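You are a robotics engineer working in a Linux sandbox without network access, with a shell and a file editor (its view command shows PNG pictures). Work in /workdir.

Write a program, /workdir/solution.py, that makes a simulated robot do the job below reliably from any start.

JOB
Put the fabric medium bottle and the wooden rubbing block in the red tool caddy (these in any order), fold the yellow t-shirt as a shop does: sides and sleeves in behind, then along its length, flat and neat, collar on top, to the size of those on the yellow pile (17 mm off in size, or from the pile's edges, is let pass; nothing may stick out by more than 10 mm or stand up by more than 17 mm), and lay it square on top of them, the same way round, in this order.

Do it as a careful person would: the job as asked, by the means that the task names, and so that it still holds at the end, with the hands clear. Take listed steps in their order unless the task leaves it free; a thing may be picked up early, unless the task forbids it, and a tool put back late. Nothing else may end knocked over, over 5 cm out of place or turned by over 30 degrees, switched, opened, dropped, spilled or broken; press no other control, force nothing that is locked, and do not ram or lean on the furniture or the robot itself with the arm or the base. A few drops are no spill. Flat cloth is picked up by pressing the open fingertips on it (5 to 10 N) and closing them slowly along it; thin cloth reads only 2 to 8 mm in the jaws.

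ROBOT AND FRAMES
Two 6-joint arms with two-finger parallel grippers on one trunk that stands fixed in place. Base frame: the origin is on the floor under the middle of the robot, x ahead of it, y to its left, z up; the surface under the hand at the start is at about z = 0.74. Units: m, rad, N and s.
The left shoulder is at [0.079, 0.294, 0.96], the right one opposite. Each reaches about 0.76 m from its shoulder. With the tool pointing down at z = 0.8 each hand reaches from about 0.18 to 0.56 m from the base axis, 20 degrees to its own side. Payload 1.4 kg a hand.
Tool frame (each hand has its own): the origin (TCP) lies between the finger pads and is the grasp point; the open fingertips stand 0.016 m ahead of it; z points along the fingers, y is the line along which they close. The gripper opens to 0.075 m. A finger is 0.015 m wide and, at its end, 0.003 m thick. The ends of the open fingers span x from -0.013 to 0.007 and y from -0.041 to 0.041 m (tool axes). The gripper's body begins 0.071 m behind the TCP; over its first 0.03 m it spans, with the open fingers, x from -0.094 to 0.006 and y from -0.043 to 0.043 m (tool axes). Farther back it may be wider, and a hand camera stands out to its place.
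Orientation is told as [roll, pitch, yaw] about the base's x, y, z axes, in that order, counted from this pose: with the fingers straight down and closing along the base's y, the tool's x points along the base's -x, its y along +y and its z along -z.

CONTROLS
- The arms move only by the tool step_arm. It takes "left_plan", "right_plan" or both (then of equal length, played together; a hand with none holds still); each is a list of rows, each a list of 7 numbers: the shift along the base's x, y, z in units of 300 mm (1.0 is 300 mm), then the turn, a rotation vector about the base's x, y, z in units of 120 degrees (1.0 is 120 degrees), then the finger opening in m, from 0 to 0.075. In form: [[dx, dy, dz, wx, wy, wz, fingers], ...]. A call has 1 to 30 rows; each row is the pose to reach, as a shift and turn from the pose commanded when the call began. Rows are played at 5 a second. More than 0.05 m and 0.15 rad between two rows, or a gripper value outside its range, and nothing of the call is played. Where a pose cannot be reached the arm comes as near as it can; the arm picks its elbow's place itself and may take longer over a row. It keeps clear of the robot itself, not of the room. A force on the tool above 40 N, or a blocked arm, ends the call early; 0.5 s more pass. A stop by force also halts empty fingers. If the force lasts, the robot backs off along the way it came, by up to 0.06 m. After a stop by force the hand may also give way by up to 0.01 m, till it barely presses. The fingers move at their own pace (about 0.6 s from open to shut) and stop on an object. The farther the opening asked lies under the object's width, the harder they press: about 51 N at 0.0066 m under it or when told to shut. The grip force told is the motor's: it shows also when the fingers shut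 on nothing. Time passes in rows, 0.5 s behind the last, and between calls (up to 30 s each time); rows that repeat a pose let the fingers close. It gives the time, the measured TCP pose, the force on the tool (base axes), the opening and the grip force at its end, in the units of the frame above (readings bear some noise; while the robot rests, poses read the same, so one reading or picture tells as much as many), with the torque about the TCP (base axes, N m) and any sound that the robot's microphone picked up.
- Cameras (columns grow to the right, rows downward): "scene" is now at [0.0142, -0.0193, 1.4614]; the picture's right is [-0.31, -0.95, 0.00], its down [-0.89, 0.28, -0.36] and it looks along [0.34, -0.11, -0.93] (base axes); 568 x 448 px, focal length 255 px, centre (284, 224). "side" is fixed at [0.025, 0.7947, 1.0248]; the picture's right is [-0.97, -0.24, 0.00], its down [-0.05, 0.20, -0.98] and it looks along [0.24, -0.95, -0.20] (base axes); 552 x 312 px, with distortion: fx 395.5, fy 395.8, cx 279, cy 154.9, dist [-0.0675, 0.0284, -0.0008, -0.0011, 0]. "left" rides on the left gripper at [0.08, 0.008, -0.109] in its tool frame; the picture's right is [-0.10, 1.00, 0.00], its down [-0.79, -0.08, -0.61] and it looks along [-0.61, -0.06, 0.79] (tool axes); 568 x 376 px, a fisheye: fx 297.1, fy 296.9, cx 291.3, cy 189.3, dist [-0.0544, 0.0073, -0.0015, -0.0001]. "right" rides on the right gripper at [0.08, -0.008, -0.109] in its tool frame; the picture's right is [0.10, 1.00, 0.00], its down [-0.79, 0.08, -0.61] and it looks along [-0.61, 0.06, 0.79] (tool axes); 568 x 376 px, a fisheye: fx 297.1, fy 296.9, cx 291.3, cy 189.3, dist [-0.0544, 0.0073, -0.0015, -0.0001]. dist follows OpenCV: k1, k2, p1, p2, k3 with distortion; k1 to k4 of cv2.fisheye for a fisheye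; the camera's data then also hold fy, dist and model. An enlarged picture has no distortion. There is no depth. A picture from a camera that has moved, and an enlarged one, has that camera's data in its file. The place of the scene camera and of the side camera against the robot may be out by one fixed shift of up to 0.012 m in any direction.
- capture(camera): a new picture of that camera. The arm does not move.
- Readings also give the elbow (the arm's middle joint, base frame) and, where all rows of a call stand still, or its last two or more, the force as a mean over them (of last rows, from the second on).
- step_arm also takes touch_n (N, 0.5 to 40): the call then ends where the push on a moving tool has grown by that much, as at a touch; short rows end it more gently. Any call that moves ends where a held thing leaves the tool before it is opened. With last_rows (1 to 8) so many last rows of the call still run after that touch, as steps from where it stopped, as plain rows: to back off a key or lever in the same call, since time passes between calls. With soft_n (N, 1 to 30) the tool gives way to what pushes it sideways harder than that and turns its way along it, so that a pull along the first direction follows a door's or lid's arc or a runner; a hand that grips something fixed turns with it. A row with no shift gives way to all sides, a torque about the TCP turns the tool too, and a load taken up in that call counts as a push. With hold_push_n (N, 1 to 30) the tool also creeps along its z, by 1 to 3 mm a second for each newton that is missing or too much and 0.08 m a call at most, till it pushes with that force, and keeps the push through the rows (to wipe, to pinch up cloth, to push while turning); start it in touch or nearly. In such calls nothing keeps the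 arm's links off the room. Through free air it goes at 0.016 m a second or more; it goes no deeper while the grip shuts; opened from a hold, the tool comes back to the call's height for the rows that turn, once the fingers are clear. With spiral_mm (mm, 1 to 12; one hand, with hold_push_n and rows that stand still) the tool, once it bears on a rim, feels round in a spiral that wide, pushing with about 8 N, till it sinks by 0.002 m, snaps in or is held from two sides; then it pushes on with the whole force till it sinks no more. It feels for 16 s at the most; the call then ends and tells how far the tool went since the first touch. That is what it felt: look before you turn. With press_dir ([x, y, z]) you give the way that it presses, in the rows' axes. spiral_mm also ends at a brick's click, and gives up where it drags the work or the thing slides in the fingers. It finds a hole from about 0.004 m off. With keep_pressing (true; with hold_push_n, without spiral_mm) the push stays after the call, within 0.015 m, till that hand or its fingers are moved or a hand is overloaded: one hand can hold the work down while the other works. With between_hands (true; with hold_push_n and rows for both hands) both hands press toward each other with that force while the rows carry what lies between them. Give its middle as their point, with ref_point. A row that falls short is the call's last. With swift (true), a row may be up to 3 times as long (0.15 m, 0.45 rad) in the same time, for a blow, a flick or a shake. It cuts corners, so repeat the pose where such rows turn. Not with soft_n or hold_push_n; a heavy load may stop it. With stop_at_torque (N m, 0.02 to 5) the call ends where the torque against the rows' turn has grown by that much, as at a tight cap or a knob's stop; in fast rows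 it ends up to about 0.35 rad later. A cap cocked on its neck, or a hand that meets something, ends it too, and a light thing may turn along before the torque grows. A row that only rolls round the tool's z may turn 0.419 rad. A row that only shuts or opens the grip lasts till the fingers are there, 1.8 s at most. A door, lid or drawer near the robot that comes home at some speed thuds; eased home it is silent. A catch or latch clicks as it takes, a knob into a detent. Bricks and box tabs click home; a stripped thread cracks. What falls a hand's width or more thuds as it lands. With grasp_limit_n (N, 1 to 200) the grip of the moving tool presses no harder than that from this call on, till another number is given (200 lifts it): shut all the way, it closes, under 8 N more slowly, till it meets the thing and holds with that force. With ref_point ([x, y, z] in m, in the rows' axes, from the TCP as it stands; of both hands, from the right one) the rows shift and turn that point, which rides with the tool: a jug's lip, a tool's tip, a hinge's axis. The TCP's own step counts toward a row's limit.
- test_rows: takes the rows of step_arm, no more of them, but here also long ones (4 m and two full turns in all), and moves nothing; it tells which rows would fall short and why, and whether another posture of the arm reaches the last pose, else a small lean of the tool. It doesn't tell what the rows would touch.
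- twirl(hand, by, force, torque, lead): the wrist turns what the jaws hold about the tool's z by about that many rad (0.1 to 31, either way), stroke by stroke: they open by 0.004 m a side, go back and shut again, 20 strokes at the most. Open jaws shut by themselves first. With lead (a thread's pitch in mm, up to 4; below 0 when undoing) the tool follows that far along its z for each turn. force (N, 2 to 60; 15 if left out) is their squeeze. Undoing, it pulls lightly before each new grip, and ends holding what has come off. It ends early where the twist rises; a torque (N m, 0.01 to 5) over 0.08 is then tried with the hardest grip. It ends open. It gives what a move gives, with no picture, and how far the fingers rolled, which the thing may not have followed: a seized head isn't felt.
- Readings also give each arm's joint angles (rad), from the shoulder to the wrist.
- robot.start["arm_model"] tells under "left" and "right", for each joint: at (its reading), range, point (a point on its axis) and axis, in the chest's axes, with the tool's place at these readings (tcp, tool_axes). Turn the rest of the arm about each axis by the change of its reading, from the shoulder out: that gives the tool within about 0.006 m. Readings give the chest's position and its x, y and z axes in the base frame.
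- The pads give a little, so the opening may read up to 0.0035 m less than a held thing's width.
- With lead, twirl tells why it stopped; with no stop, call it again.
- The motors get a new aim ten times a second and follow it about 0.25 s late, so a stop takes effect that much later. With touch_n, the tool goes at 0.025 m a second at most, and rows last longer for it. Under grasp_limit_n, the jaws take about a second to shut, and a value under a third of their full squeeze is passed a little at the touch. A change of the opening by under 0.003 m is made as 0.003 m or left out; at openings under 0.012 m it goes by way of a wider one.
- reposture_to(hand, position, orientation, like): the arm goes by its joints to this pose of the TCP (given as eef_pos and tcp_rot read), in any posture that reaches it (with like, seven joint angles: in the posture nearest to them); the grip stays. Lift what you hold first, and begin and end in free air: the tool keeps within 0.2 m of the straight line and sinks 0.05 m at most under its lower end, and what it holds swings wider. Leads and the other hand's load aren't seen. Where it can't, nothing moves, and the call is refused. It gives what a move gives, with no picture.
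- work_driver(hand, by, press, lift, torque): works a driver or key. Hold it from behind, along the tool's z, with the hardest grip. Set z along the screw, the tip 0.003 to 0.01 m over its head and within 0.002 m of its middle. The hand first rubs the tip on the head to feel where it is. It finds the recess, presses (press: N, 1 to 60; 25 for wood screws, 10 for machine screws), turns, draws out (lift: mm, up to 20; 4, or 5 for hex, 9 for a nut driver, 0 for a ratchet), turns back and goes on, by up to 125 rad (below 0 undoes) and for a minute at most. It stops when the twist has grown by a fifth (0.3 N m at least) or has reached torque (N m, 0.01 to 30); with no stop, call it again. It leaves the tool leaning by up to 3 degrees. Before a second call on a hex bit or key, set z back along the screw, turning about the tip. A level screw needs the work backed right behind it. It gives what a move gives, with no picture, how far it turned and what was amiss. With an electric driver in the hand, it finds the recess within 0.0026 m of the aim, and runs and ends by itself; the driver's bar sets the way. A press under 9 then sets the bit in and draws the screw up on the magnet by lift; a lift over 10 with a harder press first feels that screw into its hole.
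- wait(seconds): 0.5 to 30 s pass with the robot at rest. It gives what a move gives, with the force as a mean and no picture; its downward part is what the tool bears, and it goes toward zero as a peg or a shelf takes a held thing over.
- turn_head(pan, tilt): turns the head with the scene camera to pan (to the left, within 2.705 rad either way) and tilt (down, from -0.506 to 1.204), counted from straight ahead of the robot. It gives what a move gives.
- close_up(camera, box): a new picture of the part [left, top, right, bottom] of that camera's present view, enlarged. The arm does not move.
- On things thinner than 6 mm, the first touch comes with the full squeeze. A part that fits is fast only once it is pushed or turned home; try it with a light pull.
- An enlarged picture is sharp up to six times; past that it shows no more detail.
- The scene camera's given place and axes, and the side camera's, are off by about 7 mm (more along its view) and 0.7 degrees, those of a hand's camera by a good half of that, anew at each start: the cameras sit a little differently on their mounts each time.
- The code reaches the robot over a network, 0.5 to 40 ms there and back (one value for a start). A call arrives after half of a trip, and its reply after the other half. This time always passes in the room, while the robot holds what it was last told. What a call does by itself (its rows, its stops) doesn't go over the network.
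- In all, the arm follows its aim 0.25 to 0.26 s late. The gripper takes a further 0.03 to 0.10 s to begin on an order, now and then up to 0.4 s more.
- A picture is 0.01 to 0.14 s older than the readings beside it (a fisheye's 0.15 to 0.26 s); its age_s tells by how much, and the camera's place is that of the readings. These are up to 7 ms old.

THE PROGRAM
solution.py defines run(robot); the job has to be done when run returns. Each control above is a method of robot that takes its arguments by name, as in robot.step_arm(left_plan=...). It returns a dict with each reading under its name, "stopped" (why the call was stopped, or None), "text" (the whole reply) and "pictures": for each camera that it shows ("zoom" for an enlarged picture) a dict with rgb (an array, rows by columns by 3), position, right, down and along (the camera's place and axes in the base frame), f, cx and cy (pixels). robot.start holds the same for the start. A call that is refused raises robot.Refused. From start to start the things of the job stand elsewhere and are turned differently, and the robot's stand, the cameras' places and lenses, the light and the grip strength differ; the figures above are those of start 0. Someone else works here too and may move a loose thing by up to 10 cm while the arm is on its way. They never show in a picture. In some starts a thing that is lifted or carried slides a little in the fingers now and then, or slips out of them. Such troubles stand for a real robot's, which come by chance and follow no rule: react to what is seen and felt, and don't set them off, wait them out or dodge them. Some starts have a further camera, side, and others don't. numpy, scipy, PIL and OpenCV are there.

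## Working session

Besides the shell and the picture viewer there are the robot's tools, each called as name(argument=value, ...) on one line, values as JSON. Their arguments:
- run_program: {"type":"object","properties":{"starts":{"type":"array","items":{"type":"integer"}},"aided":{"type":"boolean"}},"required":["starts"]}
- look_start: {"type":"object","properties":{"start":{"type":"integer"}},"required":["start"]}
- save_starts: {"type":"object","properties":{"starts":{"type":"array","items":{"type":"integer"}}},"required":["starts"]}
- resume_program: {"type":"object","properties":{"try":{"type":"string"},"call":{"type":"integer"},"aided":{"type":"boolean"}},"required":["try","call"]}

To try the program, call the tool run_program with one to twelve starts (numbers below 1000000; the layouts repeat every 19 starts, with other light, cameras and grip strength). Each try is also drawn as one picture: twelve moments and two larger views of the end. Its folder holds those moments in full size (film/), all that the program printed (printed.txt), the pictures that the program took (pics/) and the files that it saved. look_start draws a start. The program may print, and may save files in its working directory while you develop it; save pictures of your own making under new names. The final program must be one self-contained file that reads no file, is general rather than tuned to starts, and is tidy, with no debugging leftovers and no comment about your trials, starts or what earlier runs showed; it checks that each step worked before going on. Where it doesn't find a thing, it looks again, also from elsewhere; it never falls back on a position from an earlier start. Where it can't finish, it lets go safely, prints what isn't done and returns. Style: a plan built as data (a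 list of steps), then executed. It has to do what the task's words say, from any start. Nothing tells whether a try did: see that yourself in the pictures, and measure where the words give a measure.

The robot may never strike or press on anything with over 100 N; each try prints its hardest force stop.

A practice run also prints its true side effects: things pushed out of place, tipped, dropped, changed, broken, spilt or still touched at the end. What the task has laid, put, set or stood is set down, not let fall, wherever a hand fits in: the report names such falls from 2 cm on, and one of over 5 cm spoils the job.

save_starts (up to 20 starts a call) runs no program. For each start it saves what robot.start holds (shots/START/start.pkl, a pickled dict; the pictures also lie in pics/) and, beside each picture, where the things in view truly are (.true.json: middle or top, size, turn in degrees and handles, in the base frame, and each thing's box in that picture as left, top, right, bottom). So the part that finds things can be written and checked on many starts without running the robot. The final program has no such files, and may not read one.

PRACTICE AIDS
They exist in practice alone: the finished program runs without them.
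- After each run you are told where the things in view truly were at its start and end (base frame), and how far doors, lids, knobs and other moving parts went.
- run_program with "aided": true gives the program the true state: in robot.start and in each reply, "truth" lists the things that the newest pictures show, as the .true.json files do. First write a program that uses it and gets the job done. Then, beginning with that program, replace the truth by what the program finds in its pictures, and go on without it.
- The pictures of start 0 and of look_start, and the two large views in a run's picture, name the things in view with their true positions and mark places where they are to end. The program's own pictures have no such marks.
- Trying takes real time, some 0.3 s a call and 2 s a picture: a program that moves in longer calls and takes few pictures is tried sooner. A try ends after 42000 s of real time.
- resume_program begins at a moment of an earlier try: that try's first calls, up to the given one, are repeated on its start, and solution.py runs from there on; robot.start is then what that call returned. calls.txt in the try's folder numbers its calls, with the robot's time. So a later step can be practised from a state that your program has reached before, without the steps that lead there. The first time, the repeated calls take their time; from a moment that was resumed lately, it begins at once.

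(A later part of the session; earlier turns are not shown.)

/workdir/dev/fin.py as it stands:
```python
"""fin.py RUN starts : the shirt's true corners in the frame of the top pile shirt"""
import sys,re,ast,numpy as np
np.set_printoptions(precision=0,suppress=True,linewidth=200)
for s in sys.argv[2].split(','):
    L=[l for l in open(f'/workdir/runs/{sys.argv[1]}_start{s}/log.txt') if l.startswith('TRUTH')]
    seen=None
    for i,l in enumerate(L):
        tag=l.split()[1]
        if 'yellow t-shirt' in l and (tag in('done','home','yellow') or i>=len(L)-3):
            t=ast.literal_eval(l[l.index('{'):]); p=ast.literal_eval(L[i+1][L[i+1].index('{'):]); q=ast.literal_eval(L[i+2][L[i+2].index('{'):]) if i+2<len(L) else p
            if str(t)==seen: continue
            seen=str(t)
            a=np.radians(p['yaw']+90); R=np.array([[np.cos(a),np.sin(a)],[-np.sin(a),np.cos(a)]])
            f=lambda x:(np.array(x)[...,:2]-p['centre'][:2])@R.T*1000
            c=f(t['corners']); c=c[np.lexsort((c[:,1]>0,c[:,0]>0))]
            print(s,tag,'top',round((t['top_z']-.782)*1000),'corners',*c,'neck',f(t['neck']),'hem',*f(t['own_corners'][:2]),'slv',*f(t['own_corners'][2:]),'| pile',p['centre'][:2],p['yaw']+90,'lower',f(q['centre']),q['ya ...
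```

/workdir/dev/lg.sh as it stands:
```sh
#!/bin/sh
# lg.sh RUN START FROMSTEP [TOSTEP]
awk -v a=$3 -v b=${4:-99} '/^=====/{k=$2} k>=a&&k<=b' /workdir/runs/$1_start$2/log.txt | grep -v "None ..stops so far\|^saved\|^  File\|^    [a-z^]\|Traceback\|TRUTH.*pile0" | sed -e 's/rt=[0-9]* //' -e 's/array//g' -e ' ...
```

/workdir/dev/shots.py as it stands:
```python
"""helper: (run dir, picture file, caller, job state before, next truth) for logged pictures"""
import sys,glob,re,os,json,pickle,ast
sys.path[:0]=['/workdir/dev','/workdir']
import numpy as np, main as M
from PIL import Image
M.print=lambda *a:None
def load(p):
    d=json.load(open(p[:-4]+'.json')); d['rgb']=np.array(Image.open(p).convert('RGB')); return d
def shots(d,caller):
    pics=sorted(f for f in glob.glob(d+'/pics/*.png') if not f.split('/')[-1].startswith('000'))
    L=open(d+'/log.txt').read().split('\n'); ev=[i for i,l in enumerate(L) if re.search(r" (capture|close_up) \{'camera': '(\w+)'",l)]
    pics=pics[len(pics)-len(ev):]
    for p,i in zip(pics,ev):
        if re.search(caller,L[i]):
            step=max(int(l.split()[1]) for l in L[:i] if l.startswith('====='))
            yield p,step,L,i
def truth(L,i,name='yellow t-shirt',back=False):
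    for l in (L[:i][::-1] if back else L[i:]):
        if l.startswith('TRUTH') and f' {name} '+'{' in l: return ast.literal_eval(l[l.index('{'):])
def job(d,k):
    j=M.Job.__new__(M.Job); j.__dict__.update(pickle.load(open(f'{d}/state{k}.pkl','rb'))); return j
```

run_program(starts=[78,60,66,32,37,34], aided=true)

```text
start 78: the program ran to its end; ended at 453 s after 395 calls; force stops 0; side effects: none; picture: runs/042_start78/film.png
truly, at the start (base frame, m): fabric medium bottle middle [0.3, -0.044, 0.79], turned -109.0 degrees; tool caddy top [0.448, 0.095, 0.744], turned -90.0 degrees; wooden rubbing block middle [0.458, -0.025, 0.757], turned -112.0 degrees; yellow t-shirt middle [0.524, -0.29, 0.742], its own corners (two of the hem, then the upper outer ends) [[0.293, -0.123, 0.742], [0.293, -0.456, 0.742], [0.639, -0.542, 0.743], [0.639, -0.038, 0.743]], the middle of its top edge [0.727, -0.29, 0.742], 100% lying open; title plaque middle [0.568, 0.575, 0.767], turned -90.0 degrees; flank fin middle [0.628, 0.524, 0.771], turned -90.0 degrees; little crown middle [0.628, 0.625, 0.771], turned -90.0 degrees; winder middle [0.688, 0.53, 0.774], turned -90.0 degrees; slotted board middle [0.658, 0.575, 0.752], turned -90.0 degrees; red tool caddy middle [0.448, 0.095, 0.76], turned -90.0 degrees; flank fin middle [0.688, 0.619, 0.771], turned -90.0 degrees; tail fin middle [0.748, 0.521, 0.78], turned -90.0 degrees
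truly, at the end (base frame, m): fabric medium bottle middle [0.464, 0.126, 0.764], turned -76.0 degrees; tool caddy top [0.448, 0.095, 0.744], turned -90.0 degrees; wooden rubbing block middle [0.501, 0.09, 0.761], turned -79.0 degrees; yellow t-shirt middle [0.378, -0.68, 0.793], its own corners (two of the hem, then the upper outer ends) [[0.481, -0.686, 0.791], [0.469, -0.713, 0.792], [0.434, -0.624, 0.79], [0.42, -0.738, 0.795]], the middle of its top edge [0.482, -0.704, 0.792], 25% lying open; title plaque middle [0.568, 0.575, 0.767], turned -90.0 degrees

start 60: the program ran to its end; ended at 403 s after 352 calls; force stops 1, the hardest at 49 N; side effects: none; picture: runs/042_start60/film.png
truly, at the start (base frame, m): fabric medium bottle middle [0.197, 0.044, 0.79], turned -120.0 degrees; tool caddy top [0.348, 0.195, 0.744], turned -90.0 degrees; wooden rubbing block middle [0.294, 0.024, 0.757], turned -115.0 degrees; yellow t-shirt middle [0.424, -0.19, 0.742], its own corners (two of the hem, then the upper outer ends) [[0.193, -0.023, 0.742], [0.193, -0.356, 0.742], [0.539, -0.442, 0.743], [0.539, 0.062, 0.743]], the middle of its top edge [0.627, -0.19, 0.742], 100% lying open; red tool caddy middle [0.348, 0.195, 0.76], turned -90.0 degrees
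truly, at the end (base frame, m): fabric medium bottle middle [0.301, 0.205, 0.794], turned -127.0 degrees; tool caddy top [0.348, 0.195, 0.744], turned -90.0 degrees; wooden rubbing block middle [0.394, 0.192, 0.761], turned -78.0 degrees; yellow t-shirt middle [0.307, -0.563, 0.793], its own corners (two of the hem, then the upper outer ends) [[0.407, -0.524, 0.788], [0.399, -0.571, 0.791], [0.36, -0.509, 0.791], [0.337, -0.633, 0.803]], the middle of its top edge [0.418, -0.57, 0.786], 27% lying open; flank fin middle [0.528, 0.624, 0.771], turned -90.0 degrees; red tool caddy middle [0.348, 0.195, 0.76], turned -90.0 degrees

start 66: the program ran to its end; ended at 412 s after 370 calls; force stops 0; side effects: none; picture: runs/042_start66/film.png
truly, at the start (base frame, m): fabric medium bottle middle [0.438, 0.046, 0.79], turned -65.0 degrees; tool caddy top [0.498, 0.195, 0.744], turned -90.0 degrees; wooden rubbing block middle [0.526, 0.044, 0.757], turned -95.0 degrees; yellow t-shirt middle [0.574, -0.19, 0.742], its own corners (two of the hem, then the upper outer ends) [[0.343, -0.023, 0.742], [0.343, -0.356, 0.742], [0.689, -0.442, 0.743], [0.689, 0.062, 0.743]], the middle of its top edge [0.777, -0.19, 0.742], 100% lying open; red tool caddy middle [0.498, 0.195, 0.76], turned -90.0 degrees
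truly, at the end (base frame, m): fabric medium bottle middle [0.449, 0.202, 0.794], turned -52.0 degrees; tool caddy top [0.498, 0.195, 0.744], turned -90.0 degrees; wooden rubbing block middle [0.536, 0.194, 0.761], turned -68.0 degrees; yellow t-shirt middle [0.487, -0.58, 0.792], its own corners (two of the hem, then the upper outer ends) [[0.554, -0.512, 0.789], [0.582, -0.577, 0.79], [0.534, -0.512, 0.797], [0.537, -0.638, 0.795]], the middle of its top edge [0.607, -0.58, 0.783], 29% lying open

start 32: the program ran to its end; ended at 416 s after 377 calls; force stops 0; side effects: none; picture: runs/042_start32/film.png
truly, at the start (base frame, m): fabric medium bottle middle [0.375, 0.123, 0.79], turned -67.0 degrees; tool caddy top [0.498, 0.245, 0.744], turned -90.0 degrees; wooden rubbing block middle [0.545, 0.116, 0.757], turned -69.0 degrees; yellow t-shirt middle [0.574, -0.14, 0.742], its own corners (two of the hem, then the upper outer ends) [[0.343, 0.027, 0.742], [0.343, -0.306, 0.742], [0.689, -0.392, 0.743], [0.689, 0.113, 0.743]], the middle of its top edge [0.777, -0.14, 0.742], 100% lying open; red tool caddy middle [0.498, 0.245, 0.76], turned -90.0 degrees
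truly, at the end (base frame, m): fabric medium bottle middle [0.451, 0.256, 0.794], turned -56.0 degrees; tool caddy top [0.498, 0.245, 0.744], turned -90.0 degrees; wooden rubbing block middle [0.528, 0.246, 0.761], turned -66.0 degrees; yellow t-shirt middle [0.494, -0.534, 0.792], its own corners (two of the hem, then the upper outer ends) [[0.595, -0.475, 0.791], [0.596, -0.57, 0.791], [0.518, -0.472, 0.791], [0.547, -0.574, 0.795]], the middle of its top edge [0.597, -0.496, 0.789], 28% lying open; red tool caddy middle [0.498, 0.245, 0.76], turned -90.0 degrees

start 37: the program ran to its end; ended at 428 s after 372 calls; force stops 0; side effects: none; picture: runs/042_start37/film.png
truly, at the start (base frame, m): fabric medium bottle middle [0.271, 0.187, 0.79], turned -87.0 degrees; tool caddy top [0.348, 0.295, 0.744], turned -90.0 degrees; wooden rubbing block middle [0.315, 0.126, 0.757], turned -94.0 degrees; yellow t-shirt middle [0.424, -0.09, 0.742], its own corners (two of the hem, then the upper outer ends) [[0.193, 0.077, 0.742], [0.193, -0.256, 0.742], [0.539, -0.342, 0.743], [0.539, 0.162, 0.743]], the middle of its top edge [0.627, -0.09, 0.742], 100% lying open; red tool caddy middle [0.348, 0.295, 0.76], turned -90.0 degrees
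truly, at the end (base frame, m): fabric medium bottle middle [0.309, 0.304, 0.794], turned -27.0 degrees; tool caddy top [0.348, 0.296, 0.744], turned -90.0 degrees; wooden rubbing block middle [0.391, 0.296, 0.761], turned -75.0 degrees; yellow t-shirt middle [0.353, -0.478, 0.793], its own corners (two of the hem, then the upper outer ends) [[0.435, -0.427, 0.79], [0.451, -0.496, 0.789], [0.393, -0.41, 0.792], [0.399, -0.536, 0.795]], the middle of its top edge [0.468, -0.5, 0.784], 28% lying open; red tool caddy middle [0.348, 0.296, 0.76], turned -90.0 degrees

start 34: the program ran to its end; ended at 461 s after 413 calls; force stops 0; side effects: none; picture: runs/042_start34/film.png
truly, at the start (base frame, m): fabric medium bottle middle [0.348, 0.028, 0.79], turned -97.0 degrees; tool caddy top [0.398, 0.145, 0.744], turned -90.0 degrees; wooden rubbing block middle [0.374, -0.037, 0.757], turned -98.0 degrees; yellow t-shirt middle [0.474, -0.24, 0.742], its own corners (two of the hem, then the upper outer ends) [[0.243, -0.073, 0.742], [0.243, -0.406, 0.742], [0.589, -0.492, 0.743], [0.589, 0.012, 0.743]], the middle of its top edge [0.677, -0.24, 0.742], 100% lying open; red tool caddy middle [0.398, 0.145, 0.76], turned -90.0 degrees; folded yellow t-shirt middle [0.393, -0.614, 0.771], turned -106.0 degrees
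truly, at the end (base frame, m): fabric medium bottle middle [0.348, 0.152, 0.794], turned -46.0 degrees; tool caddy top [0.398, 0.146, 0.744], turned -90.0 degrees; wooden rubbing block middle [0.44, 0.147, 0.761], turned -78.0 degrees; yellow t-shirt middle [0.374, -0.602, 0.793], its own corners (two of the hem, then the upper outer ends) [[0.463, -0.623, 0.796], [0.465, -0.651, 0.792], [0.425, -0.548, 0.79], [0.414, -0.657, 0.796]], the middle of its top edge [0.478, -0.633, 0.791], 27% lying open; title plaque middle [0.518, 0.625, 0.767], turned -90.0 degrees; flank fin middle [0.578, 0.574, 0.771], turned -90.0 degrees
```

```bash
cd /workdir; for s in 78 60 66 32 37 34; do echo "== $s"; grep -h "FAILED\|OVERHANG\|Trouble\|LAY steer\|^width" runs/042_start$s/log.txt | sed 's/np.float64//g' | cut -c1-110; done; python3 dev/fin.py 042 78,60,66,32,37,34 | cut -c1-210; cd dev; python3 an98.py 042; python3 an102.py 042
```

```text
== 78
width 0.16809307798929943 Frame(origin=array([ 0.7061, -0.1633]), angle=(-6.548538273856472)) [[ 0.0005 -0.010
LAY steer -0.202317242896387
LAY steer 0.2023172428963201
OVERHANG {1: (-0.0015086352556329952), -1: (0.01443244972015316)}
OVERHANG {1: (-0.0015965759582036443), -1: (0.009631173399010276)}
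OVERHANG {1: (-0.0015086352556329952), -1: (0.007491429057026822)}
== 60
width 0.16788998697125168 Frame(origin=array([ 0.6954, -0.1703]), angle=(-7.360230981058179)) [[-0.0003  0.005
LAY steer 2.6120987994084346
LAY steer 4.420474891306575
OVERHANG {1: (0.010339198008012973), -1: (0.004399826311412558)}
OVERHANG {1: (0.001649833298363268), -1: (0.003453798558179011)}
== 66
width 0.1675377551065138 Frame(origin=array([ 0.7502, -0.1599]), angle=(-6.418788770021312)) [[-0.0003  0.0069
LAY steer 2.1290115153159346
LAY steer 2.5161045181006325
OVERHANG {1: (0.019501631913645623), -1: (-0.007944642593205667)}
OVERHANG {1: (0.004921653747040011), -1: (0.006544082116313868)}
OVERHANG {1: (0.004921653747040011), -1: (0.006544082116313868)}
== 32
width 0.17629444270124575 Frame(origin=array([ 0.7445, -0.1607]), angle=(-6.273936985916071)) [[-0.0003  0.007
LAY steer 3.4277965310906207
LAY steer 4.839242161539687
OVERHANG {1: (-0.0009675185985858897), -1: (0.02578710989174003)}
OVERHANG {1: (0.000997800276014732), -1: (0.018723941999299318)}
OVERHANG {1: (0.006893756899816597), -1: (0.01274894916895021)}
== 37
width 0.1673297519645396 Frame(origin=array([ 0.6964, -0.152 ]), angle=(-3.901130445506334)) [[-0.     -0.0136
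LAY steer 1.5995865335397617
LAY steer 2.7992764336945752
OVERHANG {1: (0.011334083167618775), -1: (0.006768583829668148)}
OVERHANG {1: (0.008308160167919923), -1: (0.008755603932355749)}
OVERHANG {1: (0.0023114340525469818), -1: (0.007768578573250154)}
== 34
width 0.16634338379990493 Frame(origin=array([ 0.6881, -0.1632]), angle=(-7.39537797241142)) [[ 0.0008 -0.0126
LAY steer 1.6407085869880333
LAY steer 3.281417173976066
OVERHANG {1: (-0.0019115248543528779), -1: (0.0137368392160402)}
OVERHANG {1: (-0.0019115248543528779), -1: (0.007321040746309154)}
OVERHANG {1: (-0.0020113105059186426), -1: (0.006772078907942791)}
78 done top 34 corners [-125.  -73.] [-111.   80.] [  74. -104.] [72. 92.] neck [ 87. -14.] hem [84.  4.] [ 75. -25.] slv [29. 60.] [ 30. -56.] | pile [0.346, -0.13] -1.0 lower [10.  1.] -3.0
78 home top 33 corners [-124.  -73.] [-110.   82.] [ 76. -94.] [72. 93.] neck [ 88. -13.] hem [84.  5.] [ 77. -24.] slv [30. 60.] [ 30. -55.] | pile [0.348, -0.252] 6.0 lower [14.  6.] -3.0
78 home top 33 corners [-124.  -73.] [-110.   82.] [ 77. -95.] [72. 94.] neck [ 88. -12.] hem [84.  5.] [ 77. -23.] slv [29. 61.] [ 31. -54.] | pile [0.362, -0.396] 13.0 lower [13.  9.] -3.0
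78 home top 33 corners [-124.  -73.] [-110.   82.] [ 76. -95.] [73. 94.] neck [ 88. -13.] hem [84.  5.] [ 76. -23.] slv [30. 60.] [ 31. -54.] | pile [0.388, -0.538] 9.0 lower [13.  8.] -3.0
78 home top 33 corners [-124.  -74.] [-111.   82.] [ 76. -94.] [71. 95.] neck [ 88. -12.] hem [84.  6.] [ 76. -23.] slv [29. 61.] [ 31. -54.] | pile [0.397, -0.68] -8.0 lower [11. -4.] -3.0
60 done top 31 corners [-111.  -70.] [-116.   87.] [ 82. -98.] [ 84. 103.] neck [99. -1.] hem [88. 46.] [81. -2.] slv [41. 61.] [ 18. -64.] | pile [0.366, -0.106] 0.0 lower [10.  2.] -3.0
60 home top 34 corners [-110.  -71.] [-113.   89.] [ 83. -94.] [ 84. 101.] neck [100.  -1.] hem [89. 44.] [81. -2.] slv [43. 59.] [ 19. -65.] | pile [0.358, -0.227] -9.0 lower [10. -1.] -1.0
60 home top 33 corners [-111.  -70.] [-113.   91.] [ 82. -95.] [ 85. 101.] neck [100.  -2.] hem [89. 44.] [81. -3.] slv [42. 59.] [ 18. -65.] | pile [0.334, -0.396] -11.0 lower [10. -0.] -1.0
60 home top 32 corners [-110.  -72.] [-114.   89.] [ 83. -95.] [ 85. 102.] neck [100.  -1.] hem [90. 44.] [82. -3.] slv [43. 60.] [ 19. -65.] | pile [0.317, -0.504] -5.0 lower [11. -0.] -2.0
60 home top 32 corners [-111.  -72.] [-115.   89.] [ 83. -94.] [ 84. 103.] neck [100.  -1.] hem [89. 45.] [81. -2.] slv [42. 60.] [ 19. -64.] | pile [0.318, -0.569] 0.0 lower [10.  4.] -2.0
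66 done top 29 corners [-105.  -85.] [-125.   84.] [107. -78.] [94. 97.] neck [107.   9.] hem [56. 77.] [82. 12.] slv [36. 79.] [ 35. -47.] | pile [0.349, -0.083] -1.0 lower [10.  2.] -3.0
66 home top 35 corners [-103.  -87.] [-126.   83.] [108. -78.] [95. 91.] neck [107.   9.] hem [55. 78.] [82. 13.] slv [35. 79.] [ 36. -47.] | pile [0.359, -0.217] 8.0 lower [12. 18.] 4.0
66 home top 34 corners [-104.  -86.] [-126.   85.] [107. -79.] [95. 90.] neck [106.   8.] hem [56. 77.] [81. 12.] slv [36. 78.] [ 34. -48.] | pile [0.435, -0.405] 26.0 lower [8. 8.] 3.0
66 home top 34 corners [-105.  -86.] [-127.   83.] [108. -78.] [95. 91.] neck [106.   9.] hem [54. 78.] [81. 13.] slv [34. 78.] [ 35. -48.] | pile [0.501, -0.591] 1.0 lower [12. 16.] 4.0
32 done top 32 corners [-115.  -90.] [-109.   71.] [  68. -120.] [102.  77.] neck [97.  3.] hem [101.  23.] [ 79. -68.] slv [28. 48.] [ 28. -59.] | pile [0.352, -0.083] -3.0 lower [10.  2.] -2.0
32 home top 32 corners [-115.  -91.] [-109.   73.] [ 88. -93.] [102.  77.] neck [98.  3.] hem [101.  24.] [ 77. -67.] slv [28. 47.] [ 29. -58.] | pile [0.359, -0.199] 20.0 lower [14.  4.] -6.0
32 home top 32 corners [-114.  -93.] [-109.   72.] [ 88. -93.] [102.  77.] neck [98.  3.] hem [101.  24.] [ 77. -67.] slv [28. 47.] [ 29. -58.] | pile [0.434, -0.362] 36.0 lower [ 9. -3.] -6.0
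32 home top 32 corners [-115.  -91.] [-108.   72.] [ 89. -92.] [103.  77.] neck [98.  4.] hem [102.  24.] [ 78. -68.] slv [28. 47.] [ 30. -59.] | pile [0.503, -0.525] 15.0 lower [16.  7.] -5.0
37 done top 34 corners [-120.  -73.] [-118.   87.] [  84. -103.] [92. 82.] neck [ 97. -26.] hem [67. 50.] [ 81. -21.] slv [26. 70.] [ 26. -57.] | pile [0.348, -0.107] 1.0 lower [14. -9.] -3.0
37 home top 32 corners [-118.  -76.] [-115.   91.] [ 86. -99.] [94. 82.] neck [ 98. -24.] hem [67. 51.] [ 82. -18.] slv [26. 70.] [ 28. -56.] | pile [0.348, -0.223] 1.0 lower [16. -3.] -1.0
37 home top 33 corners [-119.  -75.] [-115.   92.] [ 85. -99.] [95. 82.] neck [ 97. -24.] hem [68. 50.] [ 81. -19.] slv [26. 70.] [ 28. -56.] | pile [0.357, -0.35] 12.0 lower [18.  2.] -2.0
37 home top 33 corners [-119.  -74.] [-115.   93.] [  86. -100.] [95. 82.] neck [ 98. -24.] hem [69. 50.] [ 81. -19.] slv [28. 70.] [ 27. -56.] | pile [0.369, -0.481] 3.0 lower [18. -1.] -2.0
34 done top 31 corners [-118.  -77.] [-107.   87.] [  80. -105.] [83. 92.] neck [ 94. -17.] hem [77. -9.] [ 85. -37.] slv [25. 57.] [ 35. -52.] | pile [0.359, -0.112] 4.0 lower [ 17. -22.] -5.0
34 home top 31 corners [-110.  -85.] [-107.   86.] [ 84. -98.] [83. 94.] neck [ 96. -14.] hem [79. -8.] [ 87. -34.] slv [25. 57.] [ 37. -51.] | pile [0.37, -0.226] 7.0 lower [25.  4.] -1.0
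34 home top 31 corners [-117.  -77.] [-106.   89.] [ 83. -99.] [84. 94.] neck [ 95. -14.] hem [78. -8.] [ 86. -34.] slv [26. 59.] [ 37. -50.] | pile [0.393, -0.412] 9.0 lower [24.  5.] -2.0
34 home top 31 corners [-116.  -79.] [-107.   87.] [ 83. -98.] [82. 94.] neck [ 95. -14.] hem [78. -7.] [ 86. -34.] slv [25. 59.] [ 37. -50.] | pile [0.388, -0.6] -12.0 lower [22. -6.] -2.0
042_32  L13 hem 194 sh 173 own [ 31. -40.  63. -58.] nk   1 | Lturn z 154 dy 199 | R x 682 z 170 dy 240 [-11.  43.   0.] span 378  folded 166 183 slv  52 -58 done 162 199 slv  65 -41
042_34  L15 hem 145 sh 166 own [  3.  -2.  78. -48.] nk  -6 | Lturn z 152 dy 202 | R x 628 z 168 dy 239 [-11.  32.   0.] span 368  folded 178 182 slv  59 -51 done 164 197 slv  60 -48
042_37  L18 hem 161 sh 166 own [ 24. -11.  78. -51.] nk -13 | Lturn z 151 dy 205 | R x 635 z 168 dy 240 [-11.  33.   0.] span 373  folded 170 176 slv  75 -49 done 160 186 slv  75 -52
042_60  L3 hem 159 sh 170 own [ 19.   1.  60. -74.] nk  -4 | Lturn z 152 dy 203 | R x 628 z 170 dy 239 [-8. 31.  0.] span 366  folded 161 183 slv  60 -66 done 157 201 slv  57 -68
042_66  L9 hem 169 sh 173 own [ 22.  -5.  73. -58.] nk   0 | Lturn z 154 dy 200 | R x 684 z 174 dy 231 [-9. 42.  1.] span 376  folded 172 171 slv  74 -54 done 169 175 slv  72 -54
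042_78  L2 hem 157 sh 171 own [ 11.  -3.  77. -51.] nk  -8 | Lturn z 152 dy 200 | R x 640 z 172 dy 238 [-8. 33.  1.] span 364  folded 162 178 slv  69 -51 done 154 196 slv  63 -53
run      hemW shW | stage: (crease-top angle, hem mean v shift, hem spread change)   | pinch1 du yawL yawR wL wR | pinch2 line-top yawL yawR wL wR | steer
042_32  194 173 | f  -7.6  -25   14 p  -6.8  -26    5 d  -5.4  -19   19 |  -6.2   7  -6 6.4 6.4 |  -2.0   1 -12 4.8 7.7 | 3.4 4.8
042_34  146 166 | f  -1.5  -23   17 p  -2.1  -21   12 d   0.7  -14   22 |  -4.1   9  -4 6.2 6.9 |   3.9  -3 -10 5.5 8.5 | 1.6 3.3
042_37  162 166 | f   1.9    6   27 p   2.4    7   15 d   4.6   19   35 |  -6.5   5  -8 7.4 4.7 |   0.9   3 -11 5.3 7.8 | 1.6 2.8
042_60  159 170 | f  -0.2   -6   18 p  -0.1   -6   13 d   3.2    8   30 |  -7.5   7  -6 7.4 4.0 |  -0.6   0 -14 5.3 8.4 | 2.6 4.4
042_66  170 173 | f   7.2    6   32 p   6.5    4   29 d   4.7   29   39 |  -5.8   8  -5 3.7 6.6 |  -2.5   1 -12 4.3 6.1 | 2.1 2.5
042_78  157 171 | f   2.1   -2    9 p   0.6   -3    4 d  -2.2   -8   16 |  -5.9   9  -5 7.3 7.3 |   0.2  10 -10 6.5 8.0 | -0.2 0.2
```

```bash
cd /workdir; W=170 dev/lg.sh 042 78 1 3 | grep -v "reposture\|park" | head -80; grep -n -B3 -A3 "above 40\|force on the tool.*40\|49" runs/042_start60/log.txt | grep -B2 -A2 '!' | cut -c1-260 | head -20
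```

```text
===== 1 put the bottle in the caddy
#18 look<look_for close_up
 > find_caddy Frame(origin=([0.457 , 0.0921]), angle=0.0)
 > look_for Frame(origin=([ 0.3058, -0.0444]), angle=0.0)
#20 t=22.9 move<hover_over n=15 L p=[ 0.314 -0.0529 0.8684] e=[ 6 -7 -2] lean=[-38 2 0] F=[-4.8, 5.4, -1.1] w=0.075 g=0.1
#21 sight<left_hand_view capture
 > register (([17.8, -5.7, 2.9, -1. , -2.4, 0.9]), 458)
#23 t=23.9 move<hover_over n=1 L p=[ 0.3117 -0.0478 0.8594] e=[-1 5 -3] lean=[-39 -1 1] F=[5.5, -6.4, -0.7] w=0.075 g=0.0
#24 sight<left_hand_view capture
 > register (([-6.3, 0.9, -1.2, 0.2, 0.9, -0.3]), 504)
 > hover_over (Pose(tip=([ 0.3099, -0.046 , 0.77 ]), lean=(np.float64(-37.99074332362245), 0, 0), opening=0.075), Pose(tip=([0.41 , 0.0995, 0.774 ]), lean=(-10.0, 0, 0), 
#26 t=24.9 move<pick_up n=1 L p=[ 0.3087 -0.0445 0.8581] e=[-1 1 -3] lean=[-38 -1 1] F=[5.0, -8.7, 0.7] w=0.075 g=0.0
#28 t=25.7 move<pick_up n=1 L p=[ 0.3092 -0.0449 0.8567] e=[-1 1 -1] lean=[-38 -1 1] F=[3.6, -6.0, 0.4] w=0.075 g=0.2
#29 t=29.7 lower<pick_up n=11 L p=[ 0.3097 -0.0454 0.7735] e=[0 1 2] lean=[-38 0 0] F=[-1.0, 0.1, 2.8] w=0.075 g=0.0
#30 t=32.0 grip<pick_up n=1 L p=[ 0.3091 -0.0444 0.7712] e=[-1 2 0] lean=[-38 0 0] F=[4.9, -6.9, 1.4] w=0.0384 g=30.0
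#32 t=33.2 move<pick_up n=3 L p=[ 0.3132 -0.0486 0.8365] e=[ 3 -3 -6] lean=[-38 1 0] F=[-0.3, -1.3, -2.7] w=0.0384 g=29.9
#34 t=35.1 move<set_in_caddy n=6 L p=[ 0.4043 -0.057 0.8462] e=[-3 1 0] lean=[-11 6 -3] F=[2.0, -3.1, -0.4] w=0.0384 g=29.4
#35 sight<left_hand_view capture
 > register (([-8.8, 1.5, 2.2, 0.3, 1.5, -1.6]), 960)
 > find_caddy Frame(origin=([0.463 , 0.1031]), angle=0.0)
#37 t=37.1 move<set_in_caddy n=6 L p=[0.4077 0.1022 0.8443] e=[-2 3 -2] lean=[-9 -1 1] F=[7.9, -3.4, -1.1] w=0.0384 g=29.6
#38 t=37.9 settle<set_in_caddy n=1 L p=[0.4129 0.0992 0.8461] e=[ 1 1 -1] lean=[-10 0 1] F=[-3.0, 2.3, -2.8] w=0.0384 g=29.4
#39 t=41.9 lower<set_in_caddy n=11 L p=[0.4119 0.1001 0.7742] e=[0 0 0] lean=[-10 0 1] F=[-4.4, 2.9, 0.2] w=0.0384 g=29.8
 ! stopped in row 11 (left hand): the force on the tool changed by as much as was asked; the commanded pose now lies on the row's line, as far along as the tool got 
#40 t=42.8 grip<set_down_and_clear n=1 L p=[0.4117 0.0996 0.7743] e=[0 0 0] lean=[-10 0 1] F=[0.3, -0.6, -0.1] w=0.0565 g=0.0
#44 look<look_for close_up
 > find_caddy Frame(origin=([0.457 , 0.0921]), angle=0.0)
 > look_for Frame(origin=([0.4183, 0.0997]), angle=0.0)
errors {'left': ([11. , 0.2, 2.9, -1.5, -0.1, -0.5, 1.1, -1.7, 0.2]), 'right': ([10.1, -1.4, -0.1, -0.5, 0. , 0.2, 2.2, -0.5, 0.9])}
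TRUTH (last seen) yellow t-shirt {'centre': [0.524, -0.29, 0.742], 'corners': [[0.293, -0.123, 0.742], [0.293, -0.456, 0.742], [0.639, -0.542, 0.743], [0.639, -0.038, 0.7
TRUTH (last seen) pile {'centre': [0.425, -0.682, 0.771], 'yaw': -87.0, 'tilt': 0}
===== 2 put the block in the caddy
#45 look<look_for close_up
 > find_caddy Frame(origin=([0.457 , 0.0922]), angle=-1.3971786499023438)
 > look_for Frame(origin=([ 0.4638, -0.028 ]), angle=-23.198593139648438)
#47 t=51.1 move<hover_over n=13 L p=[ 0.4748 -0.0336 0.8266] e=[ 5 -3 2] lean=[-23 16 0] F=[-6.2, 4.5, -1.0] w=0.0645 g=0.1
#48 sight<left_hand_view capture
 > register (([ 5.4, -0.5, 2.5, -0.4, -1. , -0.2]), 460)
#50 t=52.2 move<hover_over n=1 L p=[ 0.4624 -0.0315 0.7985] e=[-3 4 2] lean=[-24 12 1] F=[-5.5, 4.1, 1.7] w=0.0645 g=0.0
#51 sight<left_hand_view capture
 > register (([ 7.3, -0.8, 5.1, -0.7, -1.3, 1.2]), 1030)
 > hover_over (Pose(tip=([ 0.4644, -0.0347, 0.7506]), lean=(-24.775146484375, 8, 0), opening=0.064), Pose(tip=([0.494 , 0.0894, 0.7546]), lean=(10.602821350097656, 8, 0),
#53 t=53.4 move<pick_up n=1 L p=[ 0.4676 -0.0351 0.8032] e=[3 0 2] lean=[-25 11 0] F=[-1.4, 2.5, 0.8] w=0.0645 g=0.0
#55 t=54.1 move<pick_up n=1 L p=[ 0.4649 -0.0325 0.7957] e=[0 2 3] lean=[-25 10 0] F=[-1.0, 1.1, 2.5] w=0.0645 g=0.1
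#56 t=56.5 lower<pick_up n=6 L p=[ 0.4632 -0.0324 0.7559] e=[-1 2 8] lean=[-25 10 0] F=[-0.3, 0.9, 11.3] w=0.0643 g=0.1
#57 t=58.6 grip<pick_up n=1 L p=[ 0.4615 -0.0389 0.755 ] e=[-3 -4 8] lean=[-25 10 -1] F=[-8.6, 6.6, 8.8] w=0.0418 g=29.9
#59 t=59.8 move<pick_up n=3 L p=[ 0.4682 -0.0353 0.8184] e=[ 4 -1 -4] lean=[-24 11 -2] F=[0.8, -0.7, -4.1] w=0.0418 g=30.8
#61 t=61.4 move<set_in_caddy n=5 L p=[ 0.403 -0.0579 0.8239] e=[ 0 -1 -3] lean=[8 8 0] F=[7.5, -8.6, -1.2] w=0.0418 g=30.5
#62 sight<left_hand_view capture
 > register (([-10.4, 5.1, -1.9, 1.2, 2. , -1.9]), 624)
 > find_caddy Frame(origin=([0.46 , 0.1172]), angle=0.0)
#64 t=63.8 move<set_in_caddy n=8 L p=[0.4904 0.0921 0.824 ] e=[-4 3 -3] lean=[11 7 1] F=[8.9, -4.6, -0.9] w=0.0418 g=29.5
#65 t=64.5 settle<set_in_caddy n=1 L p=[0.4982 0.0879 0.8289] e=[2 0 1] lean=[11 8 0] F=[-7.5, 3.5, -1.5] w=0.0418 g=30.2
#66 t=68.5 lower<set_in_caddy n=11 L p=[0.4978 0.0874 0.7575] e=[0 0 0] lean=[11 8 0] F=[-6.8, 3.7, 0.4] w=0.0418 g=30.6
 ! stopped in row 11 (left hand): the force on the tool changed by as much as was asked; the commanded pose now lies on the row's line, as far along as the tool got 
#67 t=69.5 grip<set_down_and_clear n=1 L p=[0.4968 0.0886 0.7568] e=[-1 1 -1] lean=[11 8 0] F=[-7.1, 2.9, 0.0] w=0.0556 g=0.0
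#71 look<look_for close_up
 > find_caddy Frame(origin=([0.457 , 0.0927]), angle=-0.7161636352539062)
 > look_for Frame(origin=([0.5087, 0.0892]), angle=10.30484676361084)
errors {'left': ([10.9, 1.4, 4.8, -1.3, -0.4, -0.7, 1. , -1.8, 1.5]), 'right': ([10.1, -1.4, -0.1, -0.5, 0. , 0.2, 2.2, -0.5, 0.9])}
TRUTH (last seen) yellow t-shirt {'centre': [0.524, -0.29, 0.742], 'corners': [[0.293, -0.123, 0.742], [0.293, -0.456, 0.742], [0.639, -0.542, 0.743], [0.639, -0.038, 0.7
TRUTH (last seen) pile {'centre': [0.425, -0.682, 0.771], 'yaw': -87.0, 'tilt': 0}
===== 3 take the shirt by the hem
#72 look<locate_shirt close_up
 > register (([ 0.1, 0.2, 0. , -0. , -0. , -0. ]), 1450)
#73 look<locate_shirt close_up
 > register (([ 0., 0., 0., -0., -0., -0.]), 1462)
#75 t=78.9 move<approach n=16 L p=[ 0.4279 -0.16 0.8128] e=[ 1 -4 3] lean=[-7 34 -1] F=[-7.6, 12.1, 0.7] w=0.0447 g=0.0
#76 sight<home_in capture
 > register (([-2.6, -1.5, -3.5, -0.3, 0.1, 0.6]), 328)
#78 t=80.1 move<approach n=2 L p=[ 0.4279 -0.1498 0.7884] e=[2 3 3] lean=[-7 32 1] F=[-2.4, 1.0, 2.4] w=0.0447 g=0.0
#79 t=81.0 press_on<pinch n=2 L p=[ 0.4249 -0.148 0.7578] e=[-1 4 3] lean=[-7 32 -1] F=[-0.2, 0.8, 3.5] w=0.0447 g=0.1
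#80 t=82.2 touch_down<press_on n=3 L p=[ 0.428 -0.1528 0.7552] e=[2 0 6] lean=[-7 32 -2] F=[-5.3, 6.0, 9.5] w=0.0447 g=0.1
misses {'left': ([0.0014, 0.003 , 0. ])}
#81 t=83.3 touch_down<press_on n=3 L p=[ 0.4285 -0.1532 0.7483] e=[ 2 -1 6] lean=[-7 33 -2] F=[-0.7, -1.9, 8.0] w=0.0447 g=0.2
#82 t=88.8 grip<pinch n=1 L p=[ 0.4318 -0.1576 0.7484] e=[ 6 -5 6] lean=[-7 34 -3] F=[-1.7, 2.3, 7.8] w=0.0053 g=5.2
#84 t=90.7 move<carry_cloth n=5 L p=[ 0.3797 -0.0797 0.7486] e=[ 0 4 -8] lean=[-6 32 -9] F=[3.7, -4.8, -2.3] w=0.0032 g=50.5
#86 t=91.9 move<let_go n=3 L p=[ 0.3831 -0.0714 0.7823] e=[ 3 -3 -4] lean=[ -6 33 -11] F=[3.2, -6.0, -2.7] w=0.0241 g=0.1
#90 look<locate_shirt close_up
 > register (([-13.7, -12.2, 0. , -0. , -0. , 0.2]), 320)
49-#37 t=34.5 rt=130 move<set_in_caddy n=7 L p=[0.2977 0.2005 0.847 ] e=[-1  3  1] lean=[-9  0  1] F=[4.9, -1.6, -1.0] w=0.0384 g=30.6
50:#38 t=38.6 rt=149 lower<set_in_caddy n=11 L p=[0.297  0.1987 0.772 ] e=[0 0 0] lean=[-10   0   0] F=[1.3, 0.1, -2.9] w=0.0381 g=31.7
51-    ! stopped in row 11 (left hand): the force on the tool changed by as much as was asked; the commanded pose now lies on the row's line, as far along as the tool got ["stopped in row 11 (left hand): the force on the tool changed by as much as was asked; t
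52-#39 t=39.5 rt=152 grip<set_down_and_clear n=1 L p=[0.2974 0.1987 0.7718] e=[0 0 0] lean=[-10   0   0] F=[2.4, -0.1, -1.2] w=0.0558 g=0.0
53-#41 t=42.9 rt=163 move<park n=14 L p=[0.3784 0.4226 1.1141] e=[-2  3 -6] lean=[16 59  0] F=[-2.1, -2.2, -3.9] w=0.045 g=0.1
--
84-#64 t=59.9 rt=279 settle<set_in_caddy n=1 L p=[0.3817 0.1886 0.8261] e=[-2  2 -1] lean=[12  0  0] F=[-3.9, 0.7, -1.0] w=0.0415 g=29.9
85-#65 t=63.9 rt=298 lower<set_in_caddy n=11 L p=[0.3814 0.1876 0.7531] e=[0 0 0] lean=[12  0  1] F=[-0.8, 0.6, 0.6] w=0.0415 g=29.8
86-    ! stopped in row 11 (left hand): the force on the tool changed by as much as was asked; the commanded pose now lies on the row's line, as far along as the tool got ["stopped in row 11 (left hand): the force on the tool changed by as much as was asked; t
87-#66 t=64.8 rt=301 grip<set_down_and_clear n=1 L p=[0.3819 0.1878 0.7534] e=[0 0 0] lean=[12  0  0] F=[-4.9, 1.7, 1.4] w=0.0555 g=0.0
88-#68 t=67.6 rt=311 move<park n=11 L p=[0.3789 0.4235 1.1165] e=[-1  4 -3] lean=[16 58  0] F=[0.7, 0.3, -2.0] w=0.0446 g=0.1
--
497-#325 t=364.5 rt=5303 touch_down<feel_for_table n=3 R p=[ 0.348  -0.2564  0.7416] e=[-1  0  6] lean=[80 -8  2] F=[-3.9, -0.4, 10.4] w=0.075 g=0.0
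498-#326 t=367.6 rt=5374 push_pile<return_pile n=12 R p=[ 0.3024 -0.4018  0.7419] e=[0 0 0] lean=[85  3  2] F=[-2.4, 1.8, 7.2] w=0.075 g=0.1
499:    ! stopped in row 12 (right hand): the force on the tool passed its limit at 49 N (the readings are from after the stop); the commanded pose is now the measured one ['stopped in row 12 (right hand): the force on the tool passed its limit at 49 N (the re
500-#327 t=368.3 rt=5393 push_pile<return_pile n=1 R p=[ 0.3067 -0.3795  0.7512] e=[ 2 -3 -3] lean=[86  2  2] F=[0.6, 0.2, -3.6] w=0.075 g=0.0
501-#329 t=374.1 rt=5409 move<park n=26 R p=[ 0.4181 -0.419   1.2716] e=[-2  1 -8] lean=[-13  77   0] F=[0.4, -1.8, -3.9] w=0.045 g=0.0
```

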